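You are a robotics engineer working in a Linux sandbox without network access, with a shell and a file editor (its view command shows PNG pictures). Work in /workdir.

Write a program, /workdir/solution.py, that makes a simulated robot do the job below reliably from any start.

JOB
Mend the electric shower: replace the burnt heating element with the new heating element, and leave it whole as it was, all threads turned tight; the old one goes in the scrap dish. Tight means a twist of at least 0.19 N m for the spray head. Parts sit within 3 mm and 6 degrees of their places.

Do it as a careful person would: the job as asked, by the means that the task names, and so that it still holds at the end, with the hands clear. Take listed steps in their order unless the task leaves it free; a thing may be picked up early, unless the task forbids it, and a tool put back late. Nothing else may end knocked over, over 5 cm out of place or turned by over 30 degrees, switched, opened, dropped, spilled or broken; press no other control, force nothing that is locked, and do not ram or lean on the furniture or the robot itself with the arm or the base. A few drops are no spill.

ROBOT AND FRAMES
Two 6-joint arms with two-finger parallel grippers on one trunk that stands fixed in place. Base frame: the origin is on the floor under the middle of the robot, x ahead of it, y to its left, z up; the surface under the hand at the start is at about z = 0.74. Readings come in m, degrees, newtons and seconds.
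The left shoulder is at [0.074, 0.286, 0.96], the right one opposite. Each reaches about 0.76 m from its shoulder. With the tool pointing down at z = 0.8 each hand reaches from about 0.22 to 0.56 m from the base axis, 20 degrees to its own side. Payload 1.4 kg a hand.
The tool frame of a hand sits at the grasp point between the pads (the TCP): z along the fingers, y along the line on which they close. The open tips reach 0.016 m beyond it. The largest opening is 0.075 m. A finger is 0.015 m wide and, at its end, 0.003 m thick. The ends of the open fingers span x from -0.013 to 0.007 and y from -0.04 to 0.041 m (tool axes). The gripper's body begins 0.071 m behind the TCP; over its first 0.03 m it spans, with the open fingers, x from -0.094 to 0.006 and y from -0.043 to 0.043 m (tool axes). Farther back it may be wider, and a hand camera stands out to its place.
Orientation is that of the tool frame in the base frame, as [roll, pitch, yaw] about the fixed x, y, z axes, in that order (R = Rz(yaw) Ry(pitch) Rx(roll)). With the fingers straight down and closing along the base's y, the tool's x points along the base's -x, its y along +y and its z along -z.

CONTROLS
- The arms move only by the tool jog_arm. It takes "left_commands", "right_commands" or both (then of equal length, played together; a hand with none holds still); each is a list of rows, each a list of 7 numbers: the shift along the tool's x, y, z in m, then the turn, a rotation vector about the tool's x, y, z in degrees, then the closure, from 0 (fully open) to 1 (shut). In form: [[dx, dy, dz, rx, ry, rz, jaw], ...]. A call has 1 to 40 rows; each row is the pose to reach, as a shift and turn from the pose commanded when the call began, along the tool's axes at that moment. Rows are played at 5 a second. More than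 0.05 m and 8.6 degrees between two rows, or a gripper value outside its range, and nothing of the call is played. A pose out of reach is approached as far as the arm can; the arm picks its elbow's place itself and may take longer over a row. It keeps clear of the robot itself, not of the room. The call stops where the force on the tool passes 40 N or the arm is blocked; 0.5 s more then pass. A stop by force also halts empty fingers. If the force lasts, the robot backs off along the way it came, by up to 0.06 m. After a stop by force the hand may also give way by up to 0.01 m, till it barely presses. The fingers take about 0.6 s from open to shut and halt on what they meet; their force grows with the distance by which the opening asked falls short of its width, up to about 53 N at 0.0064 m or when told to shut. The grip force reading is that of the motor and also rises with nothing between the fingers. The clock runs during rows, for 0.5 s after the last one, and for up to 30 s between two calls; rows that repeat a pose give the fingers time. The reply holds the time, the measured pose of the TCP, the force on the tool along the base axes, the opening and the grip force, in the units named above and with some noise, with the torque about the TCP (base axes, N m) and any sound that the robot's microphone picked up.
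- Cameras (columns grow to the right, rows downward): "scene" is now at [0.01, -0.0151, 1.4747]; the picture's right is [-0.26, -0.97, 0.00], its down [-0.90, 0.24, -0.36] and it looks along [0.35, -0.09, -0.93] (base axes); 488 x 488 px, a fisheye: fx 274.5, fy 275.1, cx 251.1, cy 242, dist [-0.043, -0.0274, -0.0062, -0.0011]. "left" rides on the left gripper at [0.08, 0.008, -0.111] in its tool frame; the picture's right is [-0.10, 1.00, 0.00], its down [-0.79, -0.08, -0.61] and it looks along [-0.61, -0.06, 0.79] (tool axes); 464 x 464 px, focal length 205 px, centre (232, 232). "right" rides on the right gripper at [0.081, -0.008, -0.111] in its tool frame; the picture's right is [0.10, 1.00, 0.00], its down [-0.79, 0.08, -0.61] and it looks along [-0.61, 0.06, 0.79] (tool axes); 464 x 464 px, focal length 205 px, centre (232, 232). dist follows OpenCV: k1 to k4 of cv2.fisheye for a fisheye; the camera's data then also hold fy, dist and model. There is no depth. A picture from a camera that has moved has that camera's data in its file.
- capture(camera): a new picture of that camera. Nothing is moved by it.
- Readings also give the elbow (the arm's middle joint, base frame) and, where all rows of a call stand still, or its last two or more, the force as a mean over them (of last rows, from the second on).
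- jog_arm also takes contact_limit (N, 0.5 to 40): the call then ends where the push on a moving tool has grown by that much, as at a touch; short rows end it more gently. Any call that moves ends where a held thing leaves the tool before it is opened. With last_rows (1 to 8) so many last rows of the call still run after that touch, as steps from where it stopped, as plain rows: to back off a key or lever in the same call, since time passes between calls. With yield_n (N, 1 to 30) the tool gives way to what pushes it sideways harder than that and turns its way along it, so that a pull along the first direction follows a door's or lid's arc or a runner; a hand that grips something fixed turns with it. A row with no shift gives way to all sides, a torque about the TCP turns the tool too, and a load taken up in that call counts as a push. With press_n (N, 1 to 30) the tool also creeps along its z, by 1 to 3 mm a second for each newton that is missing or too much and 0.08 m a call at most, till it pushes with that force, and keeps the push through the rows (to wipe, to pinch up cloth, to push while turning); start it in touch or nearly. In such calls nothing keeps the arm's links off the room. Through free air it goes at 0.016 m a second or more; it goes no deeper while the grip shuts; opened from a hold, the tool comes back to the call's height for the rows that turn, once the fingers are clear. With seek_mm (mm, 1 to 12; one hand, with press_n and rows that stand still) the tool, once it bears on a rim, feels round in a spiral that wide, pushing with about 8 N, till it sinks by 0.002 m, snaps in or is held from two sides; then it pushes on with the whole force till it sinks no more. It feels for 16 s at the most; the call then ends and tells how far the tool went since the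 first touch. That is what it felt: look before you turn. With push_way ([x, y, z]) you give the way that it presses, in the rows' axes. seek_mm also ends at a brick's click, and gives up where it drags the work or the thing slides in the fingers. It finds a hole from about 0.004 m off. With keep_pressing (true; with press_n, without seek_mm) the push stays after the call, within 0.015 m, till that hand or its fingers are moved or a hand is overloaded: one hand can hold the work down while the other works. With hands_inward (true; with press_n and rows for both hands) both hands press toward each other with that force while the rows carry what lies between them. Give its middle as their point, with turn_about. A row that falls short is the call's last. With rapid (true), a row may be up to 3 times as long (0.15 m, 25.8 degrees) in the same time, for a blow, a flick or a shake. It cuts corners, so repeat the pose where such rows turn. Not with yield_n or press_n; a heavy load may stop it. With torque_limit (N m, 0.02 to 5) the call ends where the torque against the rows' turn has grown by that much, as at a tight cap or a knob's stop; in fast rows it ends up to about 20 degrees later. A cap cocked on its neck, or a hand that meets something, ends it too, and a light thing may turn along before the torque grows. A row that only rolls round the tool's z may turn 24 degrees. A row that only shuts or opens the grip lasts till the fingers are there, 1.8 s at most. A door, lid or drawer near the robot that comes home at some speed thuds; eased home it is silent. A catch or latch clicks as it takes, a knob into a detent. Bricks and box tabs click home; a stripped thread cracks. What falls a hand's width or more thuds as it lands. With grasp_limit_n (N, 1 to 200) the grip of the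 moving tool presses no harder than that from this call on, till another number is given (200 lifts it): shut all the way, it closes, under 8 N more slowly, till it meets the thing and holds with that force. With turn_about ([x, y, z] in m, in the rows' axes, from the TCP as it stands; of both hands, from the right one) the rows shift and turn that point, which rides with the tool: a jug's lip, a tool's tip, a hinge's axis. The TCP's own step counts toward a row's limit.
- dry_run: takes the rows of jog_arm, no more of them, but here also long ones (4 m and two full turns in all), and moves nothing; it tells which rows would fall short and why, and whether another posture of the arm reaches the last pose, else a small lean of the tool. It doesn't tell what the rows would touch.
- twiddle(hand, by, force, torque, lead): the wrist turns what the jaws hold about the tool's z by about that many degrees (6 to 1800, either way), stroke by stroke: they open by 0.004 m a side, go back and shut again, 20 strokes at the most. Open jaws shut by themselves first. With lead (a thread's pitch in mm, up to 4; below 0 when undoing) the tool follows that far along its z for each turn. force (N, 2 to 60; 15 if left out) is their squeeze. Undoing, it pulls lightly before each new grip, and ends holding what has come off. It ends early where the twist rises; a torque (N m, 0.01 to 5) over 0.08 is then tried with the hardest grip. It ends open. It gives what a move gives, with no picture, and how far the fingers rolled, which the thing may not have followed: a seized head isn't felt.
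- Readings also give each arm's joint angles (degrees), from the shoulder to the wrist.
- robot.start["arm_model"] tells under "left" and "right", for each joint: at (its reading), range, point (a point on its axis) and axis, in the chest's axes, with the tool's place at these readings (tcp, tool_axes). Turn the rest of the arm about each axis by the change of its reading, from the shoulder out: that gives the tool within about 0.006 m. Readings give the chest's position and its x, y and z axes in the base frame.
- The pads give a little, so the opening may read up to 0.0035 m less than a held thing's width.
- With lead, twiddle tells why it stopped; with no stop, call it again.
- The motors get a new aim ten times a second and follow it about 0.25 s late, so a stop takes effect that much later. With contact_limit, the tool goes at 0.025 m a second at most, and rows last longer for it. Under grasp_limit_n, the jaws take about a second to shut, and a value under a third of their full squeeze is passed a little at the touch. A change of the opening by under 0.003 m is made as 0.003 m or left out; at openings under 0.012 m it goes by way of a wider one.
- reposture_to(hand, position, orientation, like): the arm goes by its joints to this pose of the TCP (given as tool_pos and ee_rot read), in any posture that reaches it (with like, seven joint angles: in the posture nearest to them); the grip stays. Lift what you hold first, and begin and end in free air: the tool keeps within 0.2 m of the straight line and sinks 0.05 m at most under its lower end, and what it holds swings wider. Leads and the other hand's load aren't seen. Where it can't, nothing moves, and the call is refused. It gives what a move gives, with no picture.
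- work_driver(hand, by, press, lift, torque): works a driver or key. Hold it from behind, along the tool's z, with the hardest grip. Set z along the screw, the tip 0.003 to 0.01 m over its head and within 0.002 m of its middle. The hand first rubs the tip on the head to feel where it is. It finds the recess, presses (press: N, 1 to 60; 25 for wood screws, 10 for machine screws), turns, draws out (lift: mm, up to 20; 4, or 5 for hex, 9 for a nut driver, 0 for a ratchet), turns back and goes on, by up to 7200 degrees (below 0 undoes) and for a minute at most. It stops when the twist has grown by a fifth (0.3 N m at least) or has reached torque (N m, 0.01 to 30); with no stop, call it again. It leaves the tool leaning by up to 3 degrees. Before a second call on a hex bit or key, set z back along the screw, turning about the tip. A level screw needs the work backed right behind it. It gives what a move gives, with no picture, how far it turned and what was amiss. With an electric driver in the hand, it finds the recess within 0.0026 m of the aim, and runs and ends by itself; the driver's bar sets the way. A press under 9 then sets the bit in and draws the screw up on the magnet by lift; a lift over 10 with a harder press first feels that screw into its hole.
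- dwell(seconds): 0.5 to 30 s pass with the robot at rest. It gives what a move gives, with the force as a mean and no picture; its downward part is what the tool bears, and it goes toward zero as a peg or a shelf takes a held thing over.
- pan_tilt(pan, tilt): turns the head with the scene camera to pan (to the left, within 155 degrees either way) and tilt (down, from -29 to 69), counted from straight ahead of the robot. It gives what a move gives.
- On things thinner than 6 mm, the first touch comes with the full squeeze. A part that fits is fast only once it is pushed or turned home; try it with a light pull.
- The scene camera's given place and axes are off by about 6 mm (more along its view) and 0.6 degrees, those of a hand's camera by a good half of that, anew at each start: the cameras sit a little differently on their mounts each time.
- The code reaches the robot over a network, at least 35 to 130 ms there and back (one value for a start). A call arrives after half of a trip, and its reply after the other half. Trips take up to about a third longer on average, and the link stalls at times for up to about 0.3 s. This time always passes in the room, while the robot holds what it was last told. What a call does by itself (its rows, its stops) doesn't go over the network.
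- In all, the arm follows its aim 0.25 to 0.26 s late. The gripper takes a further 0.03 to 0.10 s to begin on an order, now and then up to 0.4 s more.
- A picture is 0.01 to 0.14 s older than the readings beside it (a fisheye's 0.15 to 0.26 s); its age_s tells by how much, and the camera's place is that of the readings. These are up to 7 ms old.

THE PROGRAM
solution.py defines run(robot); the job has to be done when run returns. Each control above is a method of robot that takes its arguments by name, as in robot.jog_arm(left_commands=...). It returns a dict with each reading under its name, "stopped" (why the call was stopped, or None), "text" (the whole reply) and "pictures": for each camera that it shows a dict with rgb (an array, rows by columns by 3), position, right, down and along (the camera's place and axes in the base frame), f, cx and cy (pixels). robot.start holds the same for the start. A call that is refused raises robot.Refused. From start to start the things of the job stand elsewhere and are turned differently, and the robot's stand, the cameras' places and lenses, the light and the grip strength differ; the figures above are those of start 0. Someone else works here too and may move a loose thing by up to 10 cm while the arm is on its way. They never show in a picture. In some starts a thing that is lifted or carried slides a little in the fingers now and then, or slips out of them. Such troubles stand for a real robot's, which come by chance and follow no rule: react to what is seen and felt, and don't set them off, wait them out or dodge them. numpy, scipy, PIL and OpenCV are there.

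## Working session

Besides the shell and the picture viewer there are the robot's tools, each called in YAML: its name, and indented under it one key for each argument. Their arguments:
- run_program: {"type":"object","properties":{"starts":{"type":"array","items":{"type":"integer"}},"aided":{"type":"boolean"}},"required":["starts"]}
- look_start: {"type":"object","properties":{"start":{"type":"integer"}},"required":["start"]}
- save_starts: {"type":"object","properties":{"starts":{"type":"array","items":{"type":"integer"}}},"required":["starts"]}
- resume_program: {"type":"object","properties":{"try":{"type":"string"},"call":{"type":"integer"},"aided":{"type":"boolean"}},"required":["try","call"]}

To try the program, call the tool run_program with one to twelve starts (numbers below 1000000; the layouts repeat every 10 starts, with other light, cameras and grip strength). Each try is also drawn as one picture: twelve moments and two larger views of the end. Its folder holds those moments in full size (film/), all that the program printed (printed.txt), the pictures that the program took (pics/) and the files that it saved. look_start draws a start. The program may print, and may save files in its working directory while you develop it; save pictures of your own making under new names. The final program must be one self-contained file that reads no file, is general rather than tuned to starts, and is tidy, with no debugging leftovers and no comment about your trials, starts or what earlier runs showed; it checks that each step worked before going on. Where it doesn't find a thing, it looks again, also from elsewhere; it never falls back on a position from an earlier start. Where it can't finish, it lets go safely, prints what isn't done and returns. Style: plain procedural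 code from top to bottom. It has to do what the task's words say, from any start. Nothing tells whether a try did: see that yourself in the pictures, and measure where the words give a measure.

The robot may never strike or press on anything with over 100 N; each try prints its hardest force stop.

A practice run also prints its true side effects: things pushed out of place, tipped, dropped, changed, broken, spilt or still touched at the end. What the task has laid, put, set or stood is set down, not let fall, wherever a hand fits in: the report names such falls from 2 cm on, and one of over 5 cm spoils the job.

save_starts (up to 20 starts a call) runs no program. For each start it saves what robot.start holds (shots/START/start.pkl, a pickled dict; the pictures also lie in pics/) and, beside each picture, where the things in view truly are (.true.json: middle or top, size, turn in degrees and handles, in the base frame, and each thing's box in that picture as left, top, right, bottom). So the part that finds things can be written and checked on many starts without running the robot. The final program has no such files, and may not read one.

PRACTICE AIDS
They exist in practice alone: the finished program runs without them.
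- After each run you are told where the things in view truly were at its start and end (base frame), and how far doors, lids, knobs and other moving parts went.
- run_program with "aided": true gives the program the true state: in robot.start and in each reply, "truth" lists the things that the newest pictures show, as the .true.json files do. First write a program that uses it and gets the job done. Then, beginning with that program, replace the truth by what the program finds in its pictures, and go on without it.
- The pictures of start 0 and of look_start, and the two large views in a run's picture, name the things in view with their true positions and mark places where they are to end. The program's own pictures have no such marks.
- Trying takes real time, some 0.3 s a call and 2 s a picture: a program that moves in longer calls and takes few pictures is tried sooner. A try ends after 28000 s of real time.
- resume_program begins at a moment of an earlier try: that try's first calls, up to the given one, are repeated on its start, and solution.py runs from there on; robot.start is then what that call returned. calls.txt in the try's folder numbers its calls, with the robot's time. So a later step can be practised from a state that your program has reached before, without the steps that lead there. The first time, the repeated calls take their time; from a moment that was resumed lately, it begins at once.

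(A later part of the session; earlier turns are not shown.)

View /workdir/tmp/m.png

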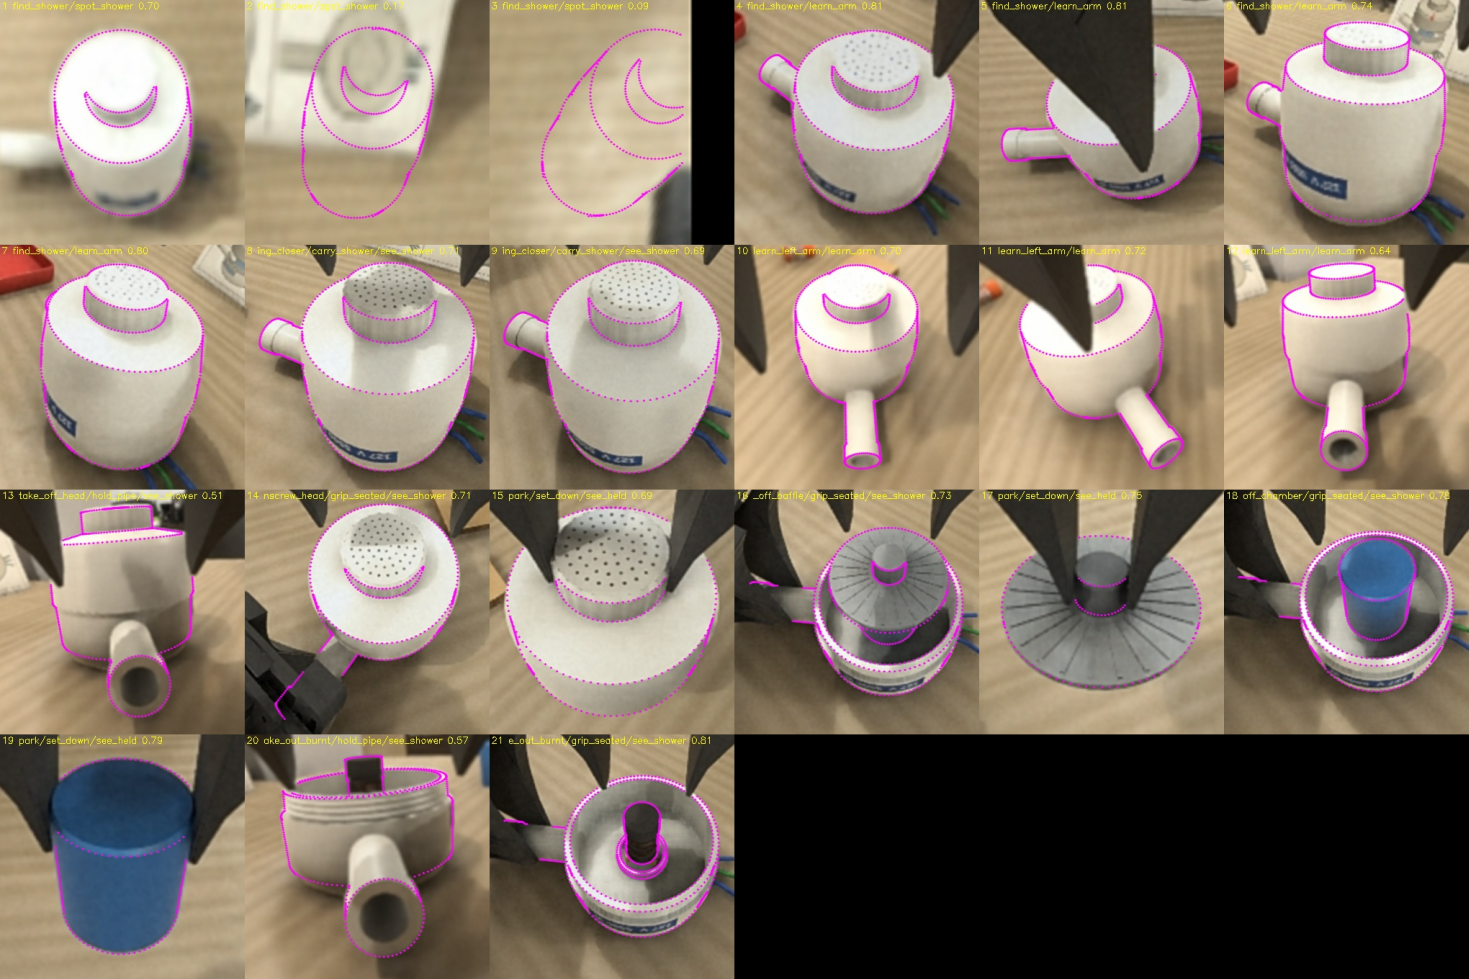

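```bash
cd /workdir/src && wc -l *.py && cat a_base.py
```

```text
  246 a_base.py
  302 b_vision.py
   94 c_find.py
  247 d_job.py
   73 dbg.py
  962 total
"""Mend the electric shower: open it, change the heating element and close it again.

Things are found by fitting their outlines, drawn as solids of revolution, to the pictures.
Poses are 4 x 4 matrices in the base frame. Drawings are in mm, everything else is in m.
A step that does not work out raises RuntimeError and is then tried again.
"""
import cv2
import numpy as np
from scipy.optimize import least_squares
from scipy.spatial.transform import Rotation

TABLE_Z = 0.74
UP = np.array([0.0, 0.0, 1.0])
JOB = {}   # the robot and what is known of the things on the table
ARMS = {}  # state of each arm


# ---------------------------------------------------------------- poses

def pose(place=(0, 0, 0), axes=np.eye(3)):
    T = np.eye(4)
    T[:3, :3], T[:3, 3] = axes, place
    return T


def turn(order, angles):
    return pose(axes=Rotation.from_euler(order, angles, degrees=True).as_matrix())


def inverse(T):
    return np.linalg.inv(T)


def apply(T, points):
    return np.asarray(points) @ T[:3, :3].T + T[:3, 3]


def raised(T, height):
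    return pose(UP * height) @ T


def gap(A, B):
    """Shift and rotation vector that lead from pose A to pose B."""
    return np.r_[B[:3, 3] - A[:3, 3], cv2.Rodrigues(B[:3, :3] @ A[:3, :3].T)[0].ravel()]


def nudged(T, change):
    return pose(T[:3, 3] + change[:3], cv2.Rodrigues(np.array(change[3:], float))[0] @ T[:3, :3])


def length(vector):
    return float(np.linalg.norm(vector))


def unit(vectors):
    return vectors / (np.linalg.norm(vectors, axis=-1, keepdims=True) + 1e-12)


def bearing(vector):
    return float(np.degrees(np.arctan2(vector[1], vector[0])))


def wrapped(angle, period=360):
    return (angle + period / 2) % period - period / 2


def upright(place, yaw=0.0):
    return pose(place) @ turn('z', yaw)


def tilt(T):
    return float(np.degrees(np.arccos(np.clip(T[2, 2], -1, 1))))


def require(condition, trouble):
    if not condition:
        raise RuntimeError(trouble)


# ---------------------------------------------------------------- arms

JOINTS = [0, 1, 3, 4, 5, 6]
STIFFNESS = np.array([80, 80, 80, 10, 10, 10.0])  # N m per radian
PAD = np.array([-0.0025, 0.0, 0.010])             # middle of the finger pads in the tool frame
OPEN = 0.075
OTHER = {'left': 'right', 'right': 'left'}
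REST = {'left': (0.25, 0.34, 0.97), 'right': (0.25, -0.38, 0.97)}
MOUNT = {'left': pose((0.080, 0.008, -0.111)) @ turn('xyz', (-37.76, 0, 95.59)),
         'right': pose((0.081, -0.008, -0.111)) @ turn('xyz', (-37.76, 0, 84.41))}


def pointing(place, yaw, lean=0.0):
    """Tool pose with the pads at a place and the fingers down, leaning toward the yaw."""
    return pose(place) @ turn('yz', (180 - lean, yaw)) @ pose(-PAD)


def set_up(robot):
    start = robot.start
    chest = pose(start['chest position'], np.array(start['chest axes']).T)
    JOB.clear()
    JOB['robot'] = robot
    for hand in OTHER:
        model = start['arm_model'][hand]
        axis, point, at, limits = (np.array(model[key], float)[JOINTS] for key in ('axis', 'point', 'at', 'range'))
        axes = Rotation.from_matrix(np.array(model['tool_axes']).T).as_matrix()
        ARMS[hand] = dict(axis=unit(axis @ chest[:3, :3].T), point=apply(chest, point), at=np.radians(at),
                          limits=np.radians(limits), tool=chest @ pose(model['tcp'], axes),
                          offset=np.zeros(6), mount=MOUNT[hand], jaw=0.0, held=None)
    take_readings(start)
    for hand in OTHER:
        aim_where_it_is(hand)


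def forward(hand, angles):
    """Tool pose and Jacobian for these joint angles."""
    arm, T, axes, points = ARMS[hand], np.eye(4), [], []
    for axis, point, angle in zip(arm['axis'], arm['point'], angles - arm['at']):
        axes.append(T[:3, :3] @ axis)
        points.append(apply(T, point))
        R = cv2.Rodrigues(axis * angle)[0]
        T = T @ pose(point - R @ point, R)
    T = T @ arm['tool']
    return T, np.hstack([np.cross(axes, T[:3, 3] - np.array(points)), axes]).T


def solve(hand, goal, angles, margin=-10):
    """Joint angles for a tool pose, a margin away from the stops, and whether they reach it."""
    arm = ARMS[hand]
    low, high = (arm['limits'] + arm['offset'][:, None] + np.radians([margin, -margin])).T
    low[2] = max(low[2], np.radians(2 + 2 * margin))
    weight = np.array([1, 1, 1, 0.2, 0.2, 0.2])
    for _ in range(40):
        T, J = forward(hand, angles)
        miss, J = gap(T, goal) * weight, J * weight[:, None]
        if length(miss) < 2e-5:
            break
        change = np.linalg.solve(J.T @ J + 1e-5 * np.eye(6), J.T @ miss)
        angles = np.clip(angles + change / max(1, length(change) / 0.4), low, high)
    return angles, length(miss) < 5e-4


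def reachable(hand, *goals, margin=6):
    arm = ARMS[hand]
    return all(solve(hand, goal, np.radians([facing(hand, goal[:3, 3]), 10, 100, 50, 90, 0]) + arm['offset'], margin)[1]
               for goal in goals)


def facing(hand, place):
    """Direction in which the arm stretches to get to a place."""
    return bearing(place[:2] - ARMS[hand]['point'][0][:2])


def take_readings(reply):
    for hand, arm in ARMS.items():
        read = pose(reply[hand + '_tool_pos']) @ turn('xyz', reply[hand + '_ee_rot'])
        arm['angles'] = solve(hand, read, np.radians(reply[hand + '_joint angles'])[JOINTS])[0]
        arm['width'] = reply[hand + '_width']
    JOB['reply'] = reply


def tool(hand):
    """Where the tool truly is: the joint readings corrected by their measured offsets."""
    return forward(hand, ARMS[hand]['angles'] + ARMS[hand]['offset'])[0]


def aim_where_it_is(hand):
    arm = ARMS[hand]
    arm.update(sent=forward(hand, arm['angles'])[0], aim=tool(hand), push=np.zeros(3))


def path(hand, *goals, push=(0, 0, 0), step=0.03, swing=6.0, rows=1):
    """Motor poses from the present aim through the goals, while the soft joints build up a push."""
    arm, stations = ARMS[hand], []
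    for start, goal in zip((arm['aim'],) + goals, goals):
        change = gap(start, goal)
        count = int(np.ceil(max(rows, length(change[:3]) / step, np.degrees(length(change[3:])) / swing)))
        stations += [nudged(start, change * (k + 1) / count) for k in range(count)]
    angles, poses = arm['angles'] + arm['offset'], []
    for station, force in zip(stations, np.linspace(arm['push'], push, len(stations) + 1)[1:]):
        angles, reached = solve(hand, station, angles, 0)
        require(reached, f'a place is out of reach of the {hand} hand')
        poses.append(forward(hand, angles - arm['offset'] + force @ forward(hand, angles)[1][:3] / STIFFNESS)[0])
    arm.update(aim=goals[-1], push=np.array(push, float))
    return poses


def play(paths, **options):
    """Run the paths of one or both hands; returns why they were stopped, if a limit was asked for."""
    count = max(len(poses) for poses in paths.values())
    for first in range(0, count, 40):
        commands = {}
        for hand, poses in paths.items():
            arm = ARMS[hand]
            piece = (poses + poses[-1:] * count)[first:min(first + 40, count)]
            changes = [gap(np.eye(4), inverse(arm['sent']) @ T) for T in piece]
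            commands[hand + '_commands'] = [np.r_[x[:3], np.degrees(x[3:]), arm['jaw']].tolist() for x in changes]
            arm['sent'] = piece[-1]
        take_readings(JOB['robot'].jog_arm(**commands, **options))
        stopped = JOB['reply']['stopped']
        if stopped:
            for hand in paths:
                aim_where_it_is(hand)
            require(options, f'a move was stopped: {stopped}')
            return stopped
    return None


def move(hand, *goals, **how):
    play({hand: path(hand, *goals, **how)})


def jaws(hand, opening):
    ARMS[hand]['jaw'] = float(np.clip(1 - opening / OPEN, 0, 1))
    play({hand: [ARMS[hand]['sent']]})


def grip(hand, width, name):
    jaws(hand, 0)
    require(-0.006 < ARMS[hand]['width'] - width < 0.003, f'the fingers missed the {name}')


def travel(hand, goal, height):
    """Go to a pose by way of a safe height."""
    start = ARMS[hand]['aim']
    stations = [raised(T, height - T[2, 3]) for T in (start, goal) if T[2, 3] < height - 0.002]
    move(hand, *stations, goal, step=0.035)


def settle(hand, goal, tolerance=0.001, way=UP):
    """Come to a pose along a way, aiming off until friction leaves the tool on that line."""
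    aim = goal
    for _ in range(5):
        move(hand, pose(way * 0.008) @ aim, aim, step=0.02)
        miss = gap(tool(hand), goal)
        if length(np.cross(miss[:3], way)) < tolerance:
            return nudged(aim, 0.5 * miss) @ inverse(goal)
        aim = nudged(aim, 0.8 * miss)
    return aim @ inverse(goal)


def rest(*hands):
    for hand in hands:
        start = ARMS[hand]['aim']
        if start[2, 3] < 0.9:
            move(hand, raised(start, 0.9 - start[2, 3]))
    play({hand: path(hand, pointing(REST[hand], 0)) for hand in hands})
```

```bash
cd /workdir/src && cat b_vision.py
```

```text
# ---------------------------------------------------------------- drawings of the things

# Colours are logarithms against the table: brightness, red over blue, green over the two.
MIX = np.array([[1 / 3, 1 / 3, 1 / 3], [1, 0, -1], [-0.5, 1, -0.5]], np.float32)
WOOD, WHITE, WALL, SHADE = (0, 0, 0), (0.44, -0.25, 0), (0.08, -0.22, 0), (-0.18, -0.22, 0)
GREY, SLATE, BLUE, NAVY = (0, -0.3, 0), (-0.6, -0.3, 0), (-0.08, -1.03, 0), (-0.5, -0.6, 0)
ORANGE, RUST, COIL = (-0.15, 0.78, -0.12), (-0.7, 1.0, -0.12), (-0.45, 0, 0)
BLACK, BRASS, CARD, RED = (-1.2, -0.15, 0), (-0.1, 0.9, 0.3), (-0.05, 0.23, 0.03), (-0.2, 0.5, -0.35)


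def lathe(start, *steps, at=np.eye(4), outlined=True):
    """Solid of revolution from a start (radius, height) by steps (radius, height, colour)."""
    profile = np.array([start] + [step[:2] for step in steps], float) / 1000
    profile[:, 1] += 1e-6 * np.arange(len(profile))
    return dict(profile=profile, colours=np.array([step[2] for step in steps], float), at=at, outlined=outlined)


def placed(shape, T):
    return [dict(solid, at=T @ solid['at']) for solid in shape]


def element_shape(top, side, coil):
    return [lathe((0, 7), (12.2, 7, side), (12.2, 14, side), (11.5, 14, side), (11.5, 35.6, coil),
                  (12.2, 35.6, side), (12.2, 49, side), (0, 49, top))]


PIN_PLACES = [pose((x, 0, 0)) for x in (-0.006, 0.006)]
PINS = [lathe((0, 0), (1.6, 0, BRASS), (1.6, 7, BRASS), at=at) for at in PIN_PLACES]
PIPE = lathe((13, 54), (13, 102.5, WALL), (14.4, 102.5, WALL), (14.4, 114.6, WALL), (0, 114.6, SHADE),
             at=pose((0, 0, 0.0276)) @ turn('y', 90))
BODY = [lathe((46, 0), (53.6, 13.4, WOOD), (56, 44, WALL), (53.3, 44, WALL), (53.3, 60, WALL), (49.5, 60, WHITE),
              (49.5, 24.8, SHADE), (19.5, 24.8, SHADE), (19.5, 31.1, SLATE), (17.1, 31.1, WALL), (17.1, 24.8, SLATE),
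              (0, 24.8, SLATE)),
        PIPE, lathe((10.5, 25), (10.5, 32.8, BRASS), (0, 32.8, BRASS), outlined=False)]
BODY += [lathe((2.3, 33), (0, 33, BLACK), at=at) for at in PIN_PLACES]
PIPE_GRIP, PIPE_WIDTH = (0.084, 0, 0.0276), 0.026

# seat: height of the part's foot in the shower; grip: height on the part where the pads hold it, width: its width there.
HEAD = dict(name='spray head', seat=0.046, grip=0.0625, width=0.058, lean=0, radius=0.058, height=0.072, colour=WHITE,
            shape=[lathe((0, 0), (58, 0, SHADE), (58.1, 17, WALL), (54.9, 46.8, WALL), (29.1, 52.8, WHITE),
                         (29.1, 70, SHADE), (0, 72, WHITE))])
BAFFLE = dict(name='baffle plate', seat=0.075, grip=0.020, width=0.022, lean=10, radius=0.040, height=0.025, colour=GREY,
              shape=[lathe((0, 6), (40, 6, SLATE), (40, 9, GREY), (10.9, 9.4, GREY), (10.9, 25, SLATE), (0, 25, GREY))])
CHAMBER = dict(name='heating chamber', seat=0.025, grip=0.042, width=0.049, lean=10, radius=0.025, height=0.056, colour=BLUE,
               shape=[lathe((0, 0), (24, 0, NAVY), (24, 53, NAVY), (25, 53, NAVY), (25, 56, NAVY), (0, 56, BLUE))])
BURNT = dict(name='burnt element', seat=0.026, grip=0.0425, width=0.0245, lean=10, radius=0.0122, height=0.049, colour=BLACK,
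             shape=element_shape(BLACK, BLACK, BLACK))
NEW = dict(BURNT, name='new element', colour=ORANGE, shape=element_shape(ORANGE, RUST, COIL))


def shower_shape(*parts):
    return BODY + [solid for part in parts for solid in placed(part['shape'], pose(UP * part['seat']))]


def finger_lines(side, width):
    """Outer edge, tip and inner edge of one finger as the hand's camera sees them, in the tool frame."""
    outer = [(5.7, 3.3, 13), (5.8, 6.9, -9), (5.8, 14.4, -28), (5.9, 22, -46)]
    lines = outer, [(3.7, 0.8, 18.3), (3.7, 1.6, 18.3)], [(-34.2, 0, -25), (-10.6, 0, 10)]
    return [(np.array(line) / 1000 + (0, width / 2, 0)) * (1, side, 1) for line in lines]


# ---------------------------------------------------------------- pictures

SIZE = 464
PIXELS = np.stack(np.meshgrid(np.arange(SIZE), np.arange(SIZE)), axis=-1).astype(float)


def project(cam, points):
    X = (points - cam['at'][:3, 3]) @ cam['at'][:3, :3]
    return X[..., :2] / np.maximum(X[..., 2:], 1e-3) * cam['f'] + cam['centre']


def rays(cam, pixels):
    ahead = np.ones(pixels.shape[:-1] + (1,))
    return unit(np.concatenate([(pixels - cam['centre']) / cam['f'], ahead], axis=-1) @ cam['at'][:3, :3].T)


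def at_height(cam, pixels, z):
    eye, ways = cam['at'][:3, 3], rays(cam, pixels)
    return eye + ways * (z - eye[2]) / np.minimum(ways[..., 2:], -1e-3)


def sample(image, pixels):
    flat = pixels.reshape(-1, 2).astype(np.float32)
    grid = np.vstack([flat, np.zeros((-len(flat) % 1024, 2), np.float32)]).reshape(-1, 1024, 2)
    values = cv2.remap(image, grid, None, cv2.INTER_LINEAR, borderMode=cv2.BORDER_REPLICATE)
    return values.reshape((-1,) + image.shape[2:])[:len(flat)].reshape(pixels.shape[:-1] + image.shape[2:])


def camera(name, at=None):
    picture = JOB['robot'].capture(camera=name)['pictures'][name]
    if at is None:
        axes = np.array([picture['right'], picture['down'], picture['along']]).T
        at = pose(picture['position'], Rotation.from_matrix(axes).as_matrix())
    return dict(at=at, f=picture['f'], centre=np.array([picture['cx'], picture['cy']]) - 0.5, data=picture,
                image=cv2.GaussianBlur(picture['rgb'].astype(np.float32), (0, 0), 0.6) + 12,
                hidden=np.zeros((SIZE, SIZE), np.uint8))


def look(hand):
    """Picture of a hand's camera, with the fingers of both hands marked as hiding things."""
    cam = camera(hand, tool(hand) @ ARMS[hand]['mount'])
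    for owner, arm in ARMS.items():
        for side in (1, -1):
            y = arm['width'] / 2
            root = np.array([(x, y + out, -0.07) for x in (0.006, -0.045) for out in (0, 0.025)]) * (1, side, 1)
            outer, tip, inner = finger_lines(side, arm['width'])
            for corners in ((outer[:2], tip, inner), (outer[1:], inner[:1], root)):
                points = apply(tool(owner), np.vstack(corners))
                if apply(inverse(cam['at']), points)[:, 2].min() > 0.01:
                    cv2.fillConvexPoly(cam['hidden'], cv2.convexHull(project(cam, points).round().astype(np.int32)), 1)
    cam['hidden'][int(project(cam, apply(tool(hand), (-0.094, 0, -0.071)))[1]):] = 1
    cam['hidden'] = cv2.dilate(cam['hidden'], np.ones((3, 3)))
    return cam


def overview():
    """Scene picture redrawn as if its camera looked straight down, with colours against the table."""
    fisheye = camera('scene')
    data, (cx, cy) = fisheye['data'], fisheye['centre']
    cam = dict(fisheye, at=pose(fisheye['at'][:3, 3]) @ turn('xz', (180, -90)), f=320.0, centre=np.array([232.0, 420.0]))
    ways = rays(cam, PIXELS) @ fisheye['at'][:3, :3]
    lens = np.array([[data['f'], 0, cx], [0, data['fy'], cy], [0, 0, 1]])
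    pixels = cv2.fisheye.projectPoints(ways.reshape(-1, 1, 3), np.zeros(3), np.zeros(3), lens, np.array(data['dist'], float))[0]
    cam['image'] = sample(fisheye['image'], pixels.reshape(SIZE, SIZE, 2))
    ground = at_height(cam, PIXELS, TABLE_Z)
    cam['table'] = (np.abs(ground[..., 0] - 0.45) < 0.28) & (np.abs(ground[..., 1]) < 0.52)
    colours = np.log(cam['image']) @ MIX.T
    cam['colours'] = colours - np.median(colours[cam['table']], axis=0)
    return cam


# ---------------------------------------------------------------- fitting outlines

def cast(shape, eye, ways):
    """Distance and colour of what each ray from the eye meets first."""
    depth, colour = np.full(len(ways), np.inf), np.zeros((len(ways), 3))
    for solid in shape:
        start, v = apply(inverse(solid['at']), eye), ways @ solid['at'][:3, :3]
        (r0, z0), (r1, z1) = solid['profile'][:-1].T[:, :, None], solid['profile'][1:].T[:, :, None]
        slope, ahead = (r1 - r0) / (z1 - z0), -(v @ start)
        o = start + ahead[:, None] * v
        radius, growth = r0 + slope * (o[:, 2] - z0), slope * v[:, 2]
        a = v[:, 0] ** 2 + v[:, 1] ** 2 - growth ** 2
        b = o[:, 0] * v[:, 0] + o[:, 1] * v[:, 1] - radius * growth
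        c = o[:, 0] ** 2 + o[:, 1] ** 2 - radius ** 2
        with np.errstate(invalid='ignore', divide='ignore'):
            for sign in (-1, 1):
                t = (-b + sign * np.sqrt(b * b - a * c)) / a
                z = o[:, 2] + t * v[:, 2]
                t = np.where(((z - z0) * (z - z1) <= 0) & (t + ahead > 0), t + ahead, np.inf)
                nearer = t.min(axis=0) < depth
                depth[nearer], colour[nearer] = t.min(axis=0)[nearer], solid['colours'][t.argmin(axis=0)[nearer]]
    return depth, colour


def contour(solid, eye, spacing=0.003):
    """Points and directions along a solid's rims and along its sides as seen from the eye."""
    e, profile, points, ways = apply(inverse(solid['at']), eye), solid['profile'], [], []
    for r, z in profile[profile[:, 0] > 0]:
        a = np.linspace(0, 2 * np.pi, int(2 * np.pi * np.sqrt(r * 0.05) / spacing) + 1, endpoint=False)
        points.append(np.c_[r * np.cos(a), r * np.sin(a), z + 0 * a])
        ways.append(np.c_[-np.sin(a), np.cos(a), 0 * a])
    for (r0, z0), (r1, z1) in zip(profile, profile[1:]):
        cosine = (r0 + (r1 - r0) / (z1 - z0) * (e[2] - z0)) / (np.hypot(e[0], e[1]) + 1e-9)
        if abs(z1 - z0) > 0.001 and abs(cosine) < 0.99:
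            count = int(np.hypot(r1 - r0, z1 - z0) / (0.5 * spacing)) + 1
            for a in np.arctan2(e[1], e[0]) + np.arccos(cosine) * np.array([1, -1]):
                foot, top = (np.array([r * np.cos(a), r * np.sin(a), z]) for r, z in ((r0, z0), (r1, z1)))
                points.append(np.linspace(foot, top, 2 * count + 1)[1::2])
                ways.append(np.tile(top - foot, (count, 1)))
    return apply(solid['at'], np.vstack(points)), np.vstack(ways) @ solid['at'][:3, :3].T


def across(cam, points, ways):
    pixels = project(cam, points)
    return pixels, unit(project(cam, points + 1e-4 * unit(ways)) - pixels)[:, ::-1] * (-1, 1)


def outline(cam, shape, behind=(), all_of_it=False):
    """Visible outline of a shape: points, pixels, normals and the colour step to expect across it."""
    eye, scene = cam['at'][:3, 3], list(shape) + list(behind)
    points, ways = (np.vstack(x) for x in zip(*(contour(solid, eye) for solid in shape if solid['outlined'])))
    pixels, normals = across(cam, points, ways)
    beside = [rays(cam, pixels + side * normals) for side in (-0.7, 0.7)]
    depth, colour = cast(scene, eye, np.vstack(beside + [unit(points - eye)]))
    before, after, _ = np.split(colour, 3)
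    seen = (np.linalg.norm(after - before, axis=1) > 0.1) & ((pixels > 3) & (pixels < SIZE - 4)).all(axis=1)
    seen &= np.split(depth, 3)[2] > np.linalg.norm(points - eye, axis=1) - 0.002
    if not all_of_it:
        seen &= sample(cam['hidden'], pixels) == 0
    return points[seen], pixels[seen], normals[seen], unit(after - before)[seen]


def find_edges(cam, edges, reach, faint):
    """How far from each outline pixel the picture has the expected step, how surely, and how that moves with the point."""
    points, pixels, normals, steps = edges
    s = np.arange(-np.ceil(2.2 * reach) - 1.5, np.ceil(2.2 * reach) + 1.6, 0.5)
    line, along = pixels[:, None] + s[:, None] * normals[:, None], (normals[:, ::-1] * (1, -1))[:, None]
    values = sample(cam['image'], np.stack([line - along, line, line + along])).mean(axis=0)
    change = (values[:, 2:] - values[:, :-2]) / values.mean(axis=1, keepdims=True) @ MIX.T
    match = (change * steps[:, None]).sum(axis=2)
    a, b, c = match[:, :-2], match[:, 1:-1], match[:, 2:]
    offsets = s[2:-2] + np.clip(0.25 * (a - c) / np.minimum(a - 2 * b + c, -1e-9), -0.5, 0.5)
    weights = np.where((b > a) & (b >= c) & (b > 0), b ** 2 / (b ** 2 + faint ** 2), 0) * np.exp(-0.5 * (offsets / reach) ** 2)
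    best = np.arange(len(pixels)), weights.argmax(axis=1)
    X = apply(inverse(cam['at']), points)
    slopes = np.c_[normals, -(normals * X[:, :2]).sum(axis=1) / X[:, 2]] * cam['f'] / X[:, 2:]
    return offsets[best], weights[best], slopes @ cam['at'][:3, :3].T


def align(views, guess, spread, reaches=(4, 3, 3, 2, 2, 1.5, 1, 1), faint=0.04):
    """Pose at which the edges that views(pose) expects lie on those of the pictures, and the share of them found.

    spread tells how far the guess may be off: along x, y, z in mm, then about x, y, z in degrees.
    """
    T, prior = guess, 1 / np.r_[np.array(spread[:3]) / 1000, np.radians(spread[3:])] ** 2
    for reach in reaches:
        pairs = views(T)
        points = np.vstack([edges[0] for _, edges in pairs])
        if len(points) < 15:
            return T, 0.0
        offsets, weights, slopes = (np.concatenate(x) for x in zip(*(find_edges(*pair, reach, faint) for pair in pairs)))
        J, change = np.c_[slopes, np.cross(points - T[:3, 3], slopes)], np.zeros(6)
        for _ in range(4):
            w = weights / (reach ** 2 + ((offsets - J @ change) / 0.6) ** 2)
            change = np.linalg.solve(J.T * w @ J + np.diag(prior), J.T @ (w * offsets) + prior * gap(T, guess))
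        T = nudged(T, change)
    return T, float(weights.mean())


def fit(cam, shape, guess, spread, behind=(), **how):
    return align(lambda T: [(cam, outline(cam, placed(shape, T), behind))], guess, spread, **how)


def search(cam, shape, guesses, spread, behind=(), window=20, scales=(1.0,)):
    """Slide the outline over the picture around each guess and fit it at the best places."""
    if 'gradient' not in cam:
        small = cv2.pyrDown(np.log(cam['image']) @ MIX.T)
        gradient = np.dstack([cv2.Sobel(small, cv2.CV_32F, 1, 0), cv2.Sobel(small, cv2.CV_32F, 0, 1)]) / 8
        gradient /= np.sqrt((gradient ** 2).sum(axis=2, keepdims=True) + 0.05 ** 2)
        cam['gradient'] = np.pad(gradient * (1 - cam['hidden'][::2, ::2, None]), ((60, 60), (60, 60), (0, 0)))
    eye, found = cam['at'][:3, 3], []
    for guess in guesses:
        for scale in scales:
            place = eye + (guess[:3, 3] - eye) * scale
            _, pixels, normals, steps = outline(cam, placed(shape, pose(place, guess[:3, :3])), behind, all_of_it=True)
            votes = np.zeros((2 * window + 1,) * 2, np.float32)
            for (u, v), edge in zip(np.round(pixels / 2).astype(int) + 60, np.c_[steps * normals[:, :1], steps * normals[:, 1:]]):
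                votes += cam['gradient'][v - window:v + window + 1, u - window:u + window + 1] @ edge.astype(np.float32)
            peaks = np.argwhere(votes == cv2.dilate(votes, np.ones((5, 5))))
            for v, u in peaks[np.argsort(-votes[tuple(peaks.T)])[:3]]:
                pixel = project(cam, place) + 2 * (np.array([u, v]) - window)
                moved = at_height(cam, pixel, place[2]) if spread[2] < 5 else eye + rays(cam, pixel) * length(place - eye)
                found.append((votes[v, u] / (len(pixels) + 20), pose(moved, guess[:3, :3])))
    found.sort(key=lambda entry: -entry[0])
    return max((fit(cam, shape, T, spread, behind) for _, T in found[:4]), key=lambda result: result[1])


# ---------------------------------------------------------------- calibration

def calibrate_camera(hand):
    """Find how the camera sits on its mount from where it sees the hand's own fingers."""
    shots = []
    for opening in (0.025, OPEN):
        jaws(hand, opening)
        shots.append((camera(hand, MOUNT[hand]), ARMS[hand]['width']))

    def finger_edges(cam, width, T):
        points, ways = [], []
        for side in (1, -1):
            for line, count in zip(finger_lines(side, width), (14, 4, 25)):
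                for a, b in zip(line, line[1:]):
                    points.append(np.linspace(a, b, 2 * count + 1)[1::2])
                    ways.append(np.tile((a - b) * side, (count, 1)))
        points = apply(T, np.vstack(points))
        return (points, *across(cam, points, np.vstack(ways)), np.tile([1.0, 0, 0], (len(points), 1)))

    T, share = align(lambda T: [(cam, finger_edges(cam, width, T)) for cam, width in shots], np.eye(4),
                     (3, 3, 3, 0.25, 0.25, 0.25), reaches=(10, 10, 8, 6, 4, 3, 2, 1.5, 1, 1), faint=0.15)
    require(share > 0.4, f'the {hand} camera does not see its fingers clearly')
    ARMS[hand]['mount'] = inverse(T) @ MOUNT[hand]


def calibrate_joints(hand, views, shower, doubt):
    """Joint offsets under which all views (joint angles, shower in the tool frame) show one upright shower."""
    yaw, noise = bearing(shower[:3, 0]), np.r_[[0.0015] * 3, np.radians([0.5, 0.5, 1.0])]

    def standing(x):
        return upright(np.r_[shower[:2, 3] + x[6:8], TABLE_Z], yaw + x[8])

    def misses(x):
        seen = [gap(standing(x), forward(hand, angles + x[:6])[0] @ relative) / noise for angles, relative in views]
        return np.concatenate(seen + [x[:6] / np.radians(3), x[6:8] / doubt, x[8:] / (500 * doubt)])

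    x = least_squares(misses, np.zeros(9), x_scale=[0.05] * 6 + [0.01, 0.01, 3]).x
    arm = ARMS[hand]
    arm['offset'] = x[:6]
    arm['aim'] = forward(hand, solve(hand, arm['sent'], arm['angles'])[0] + arm['offset'])[0]
    return standing(x)
```

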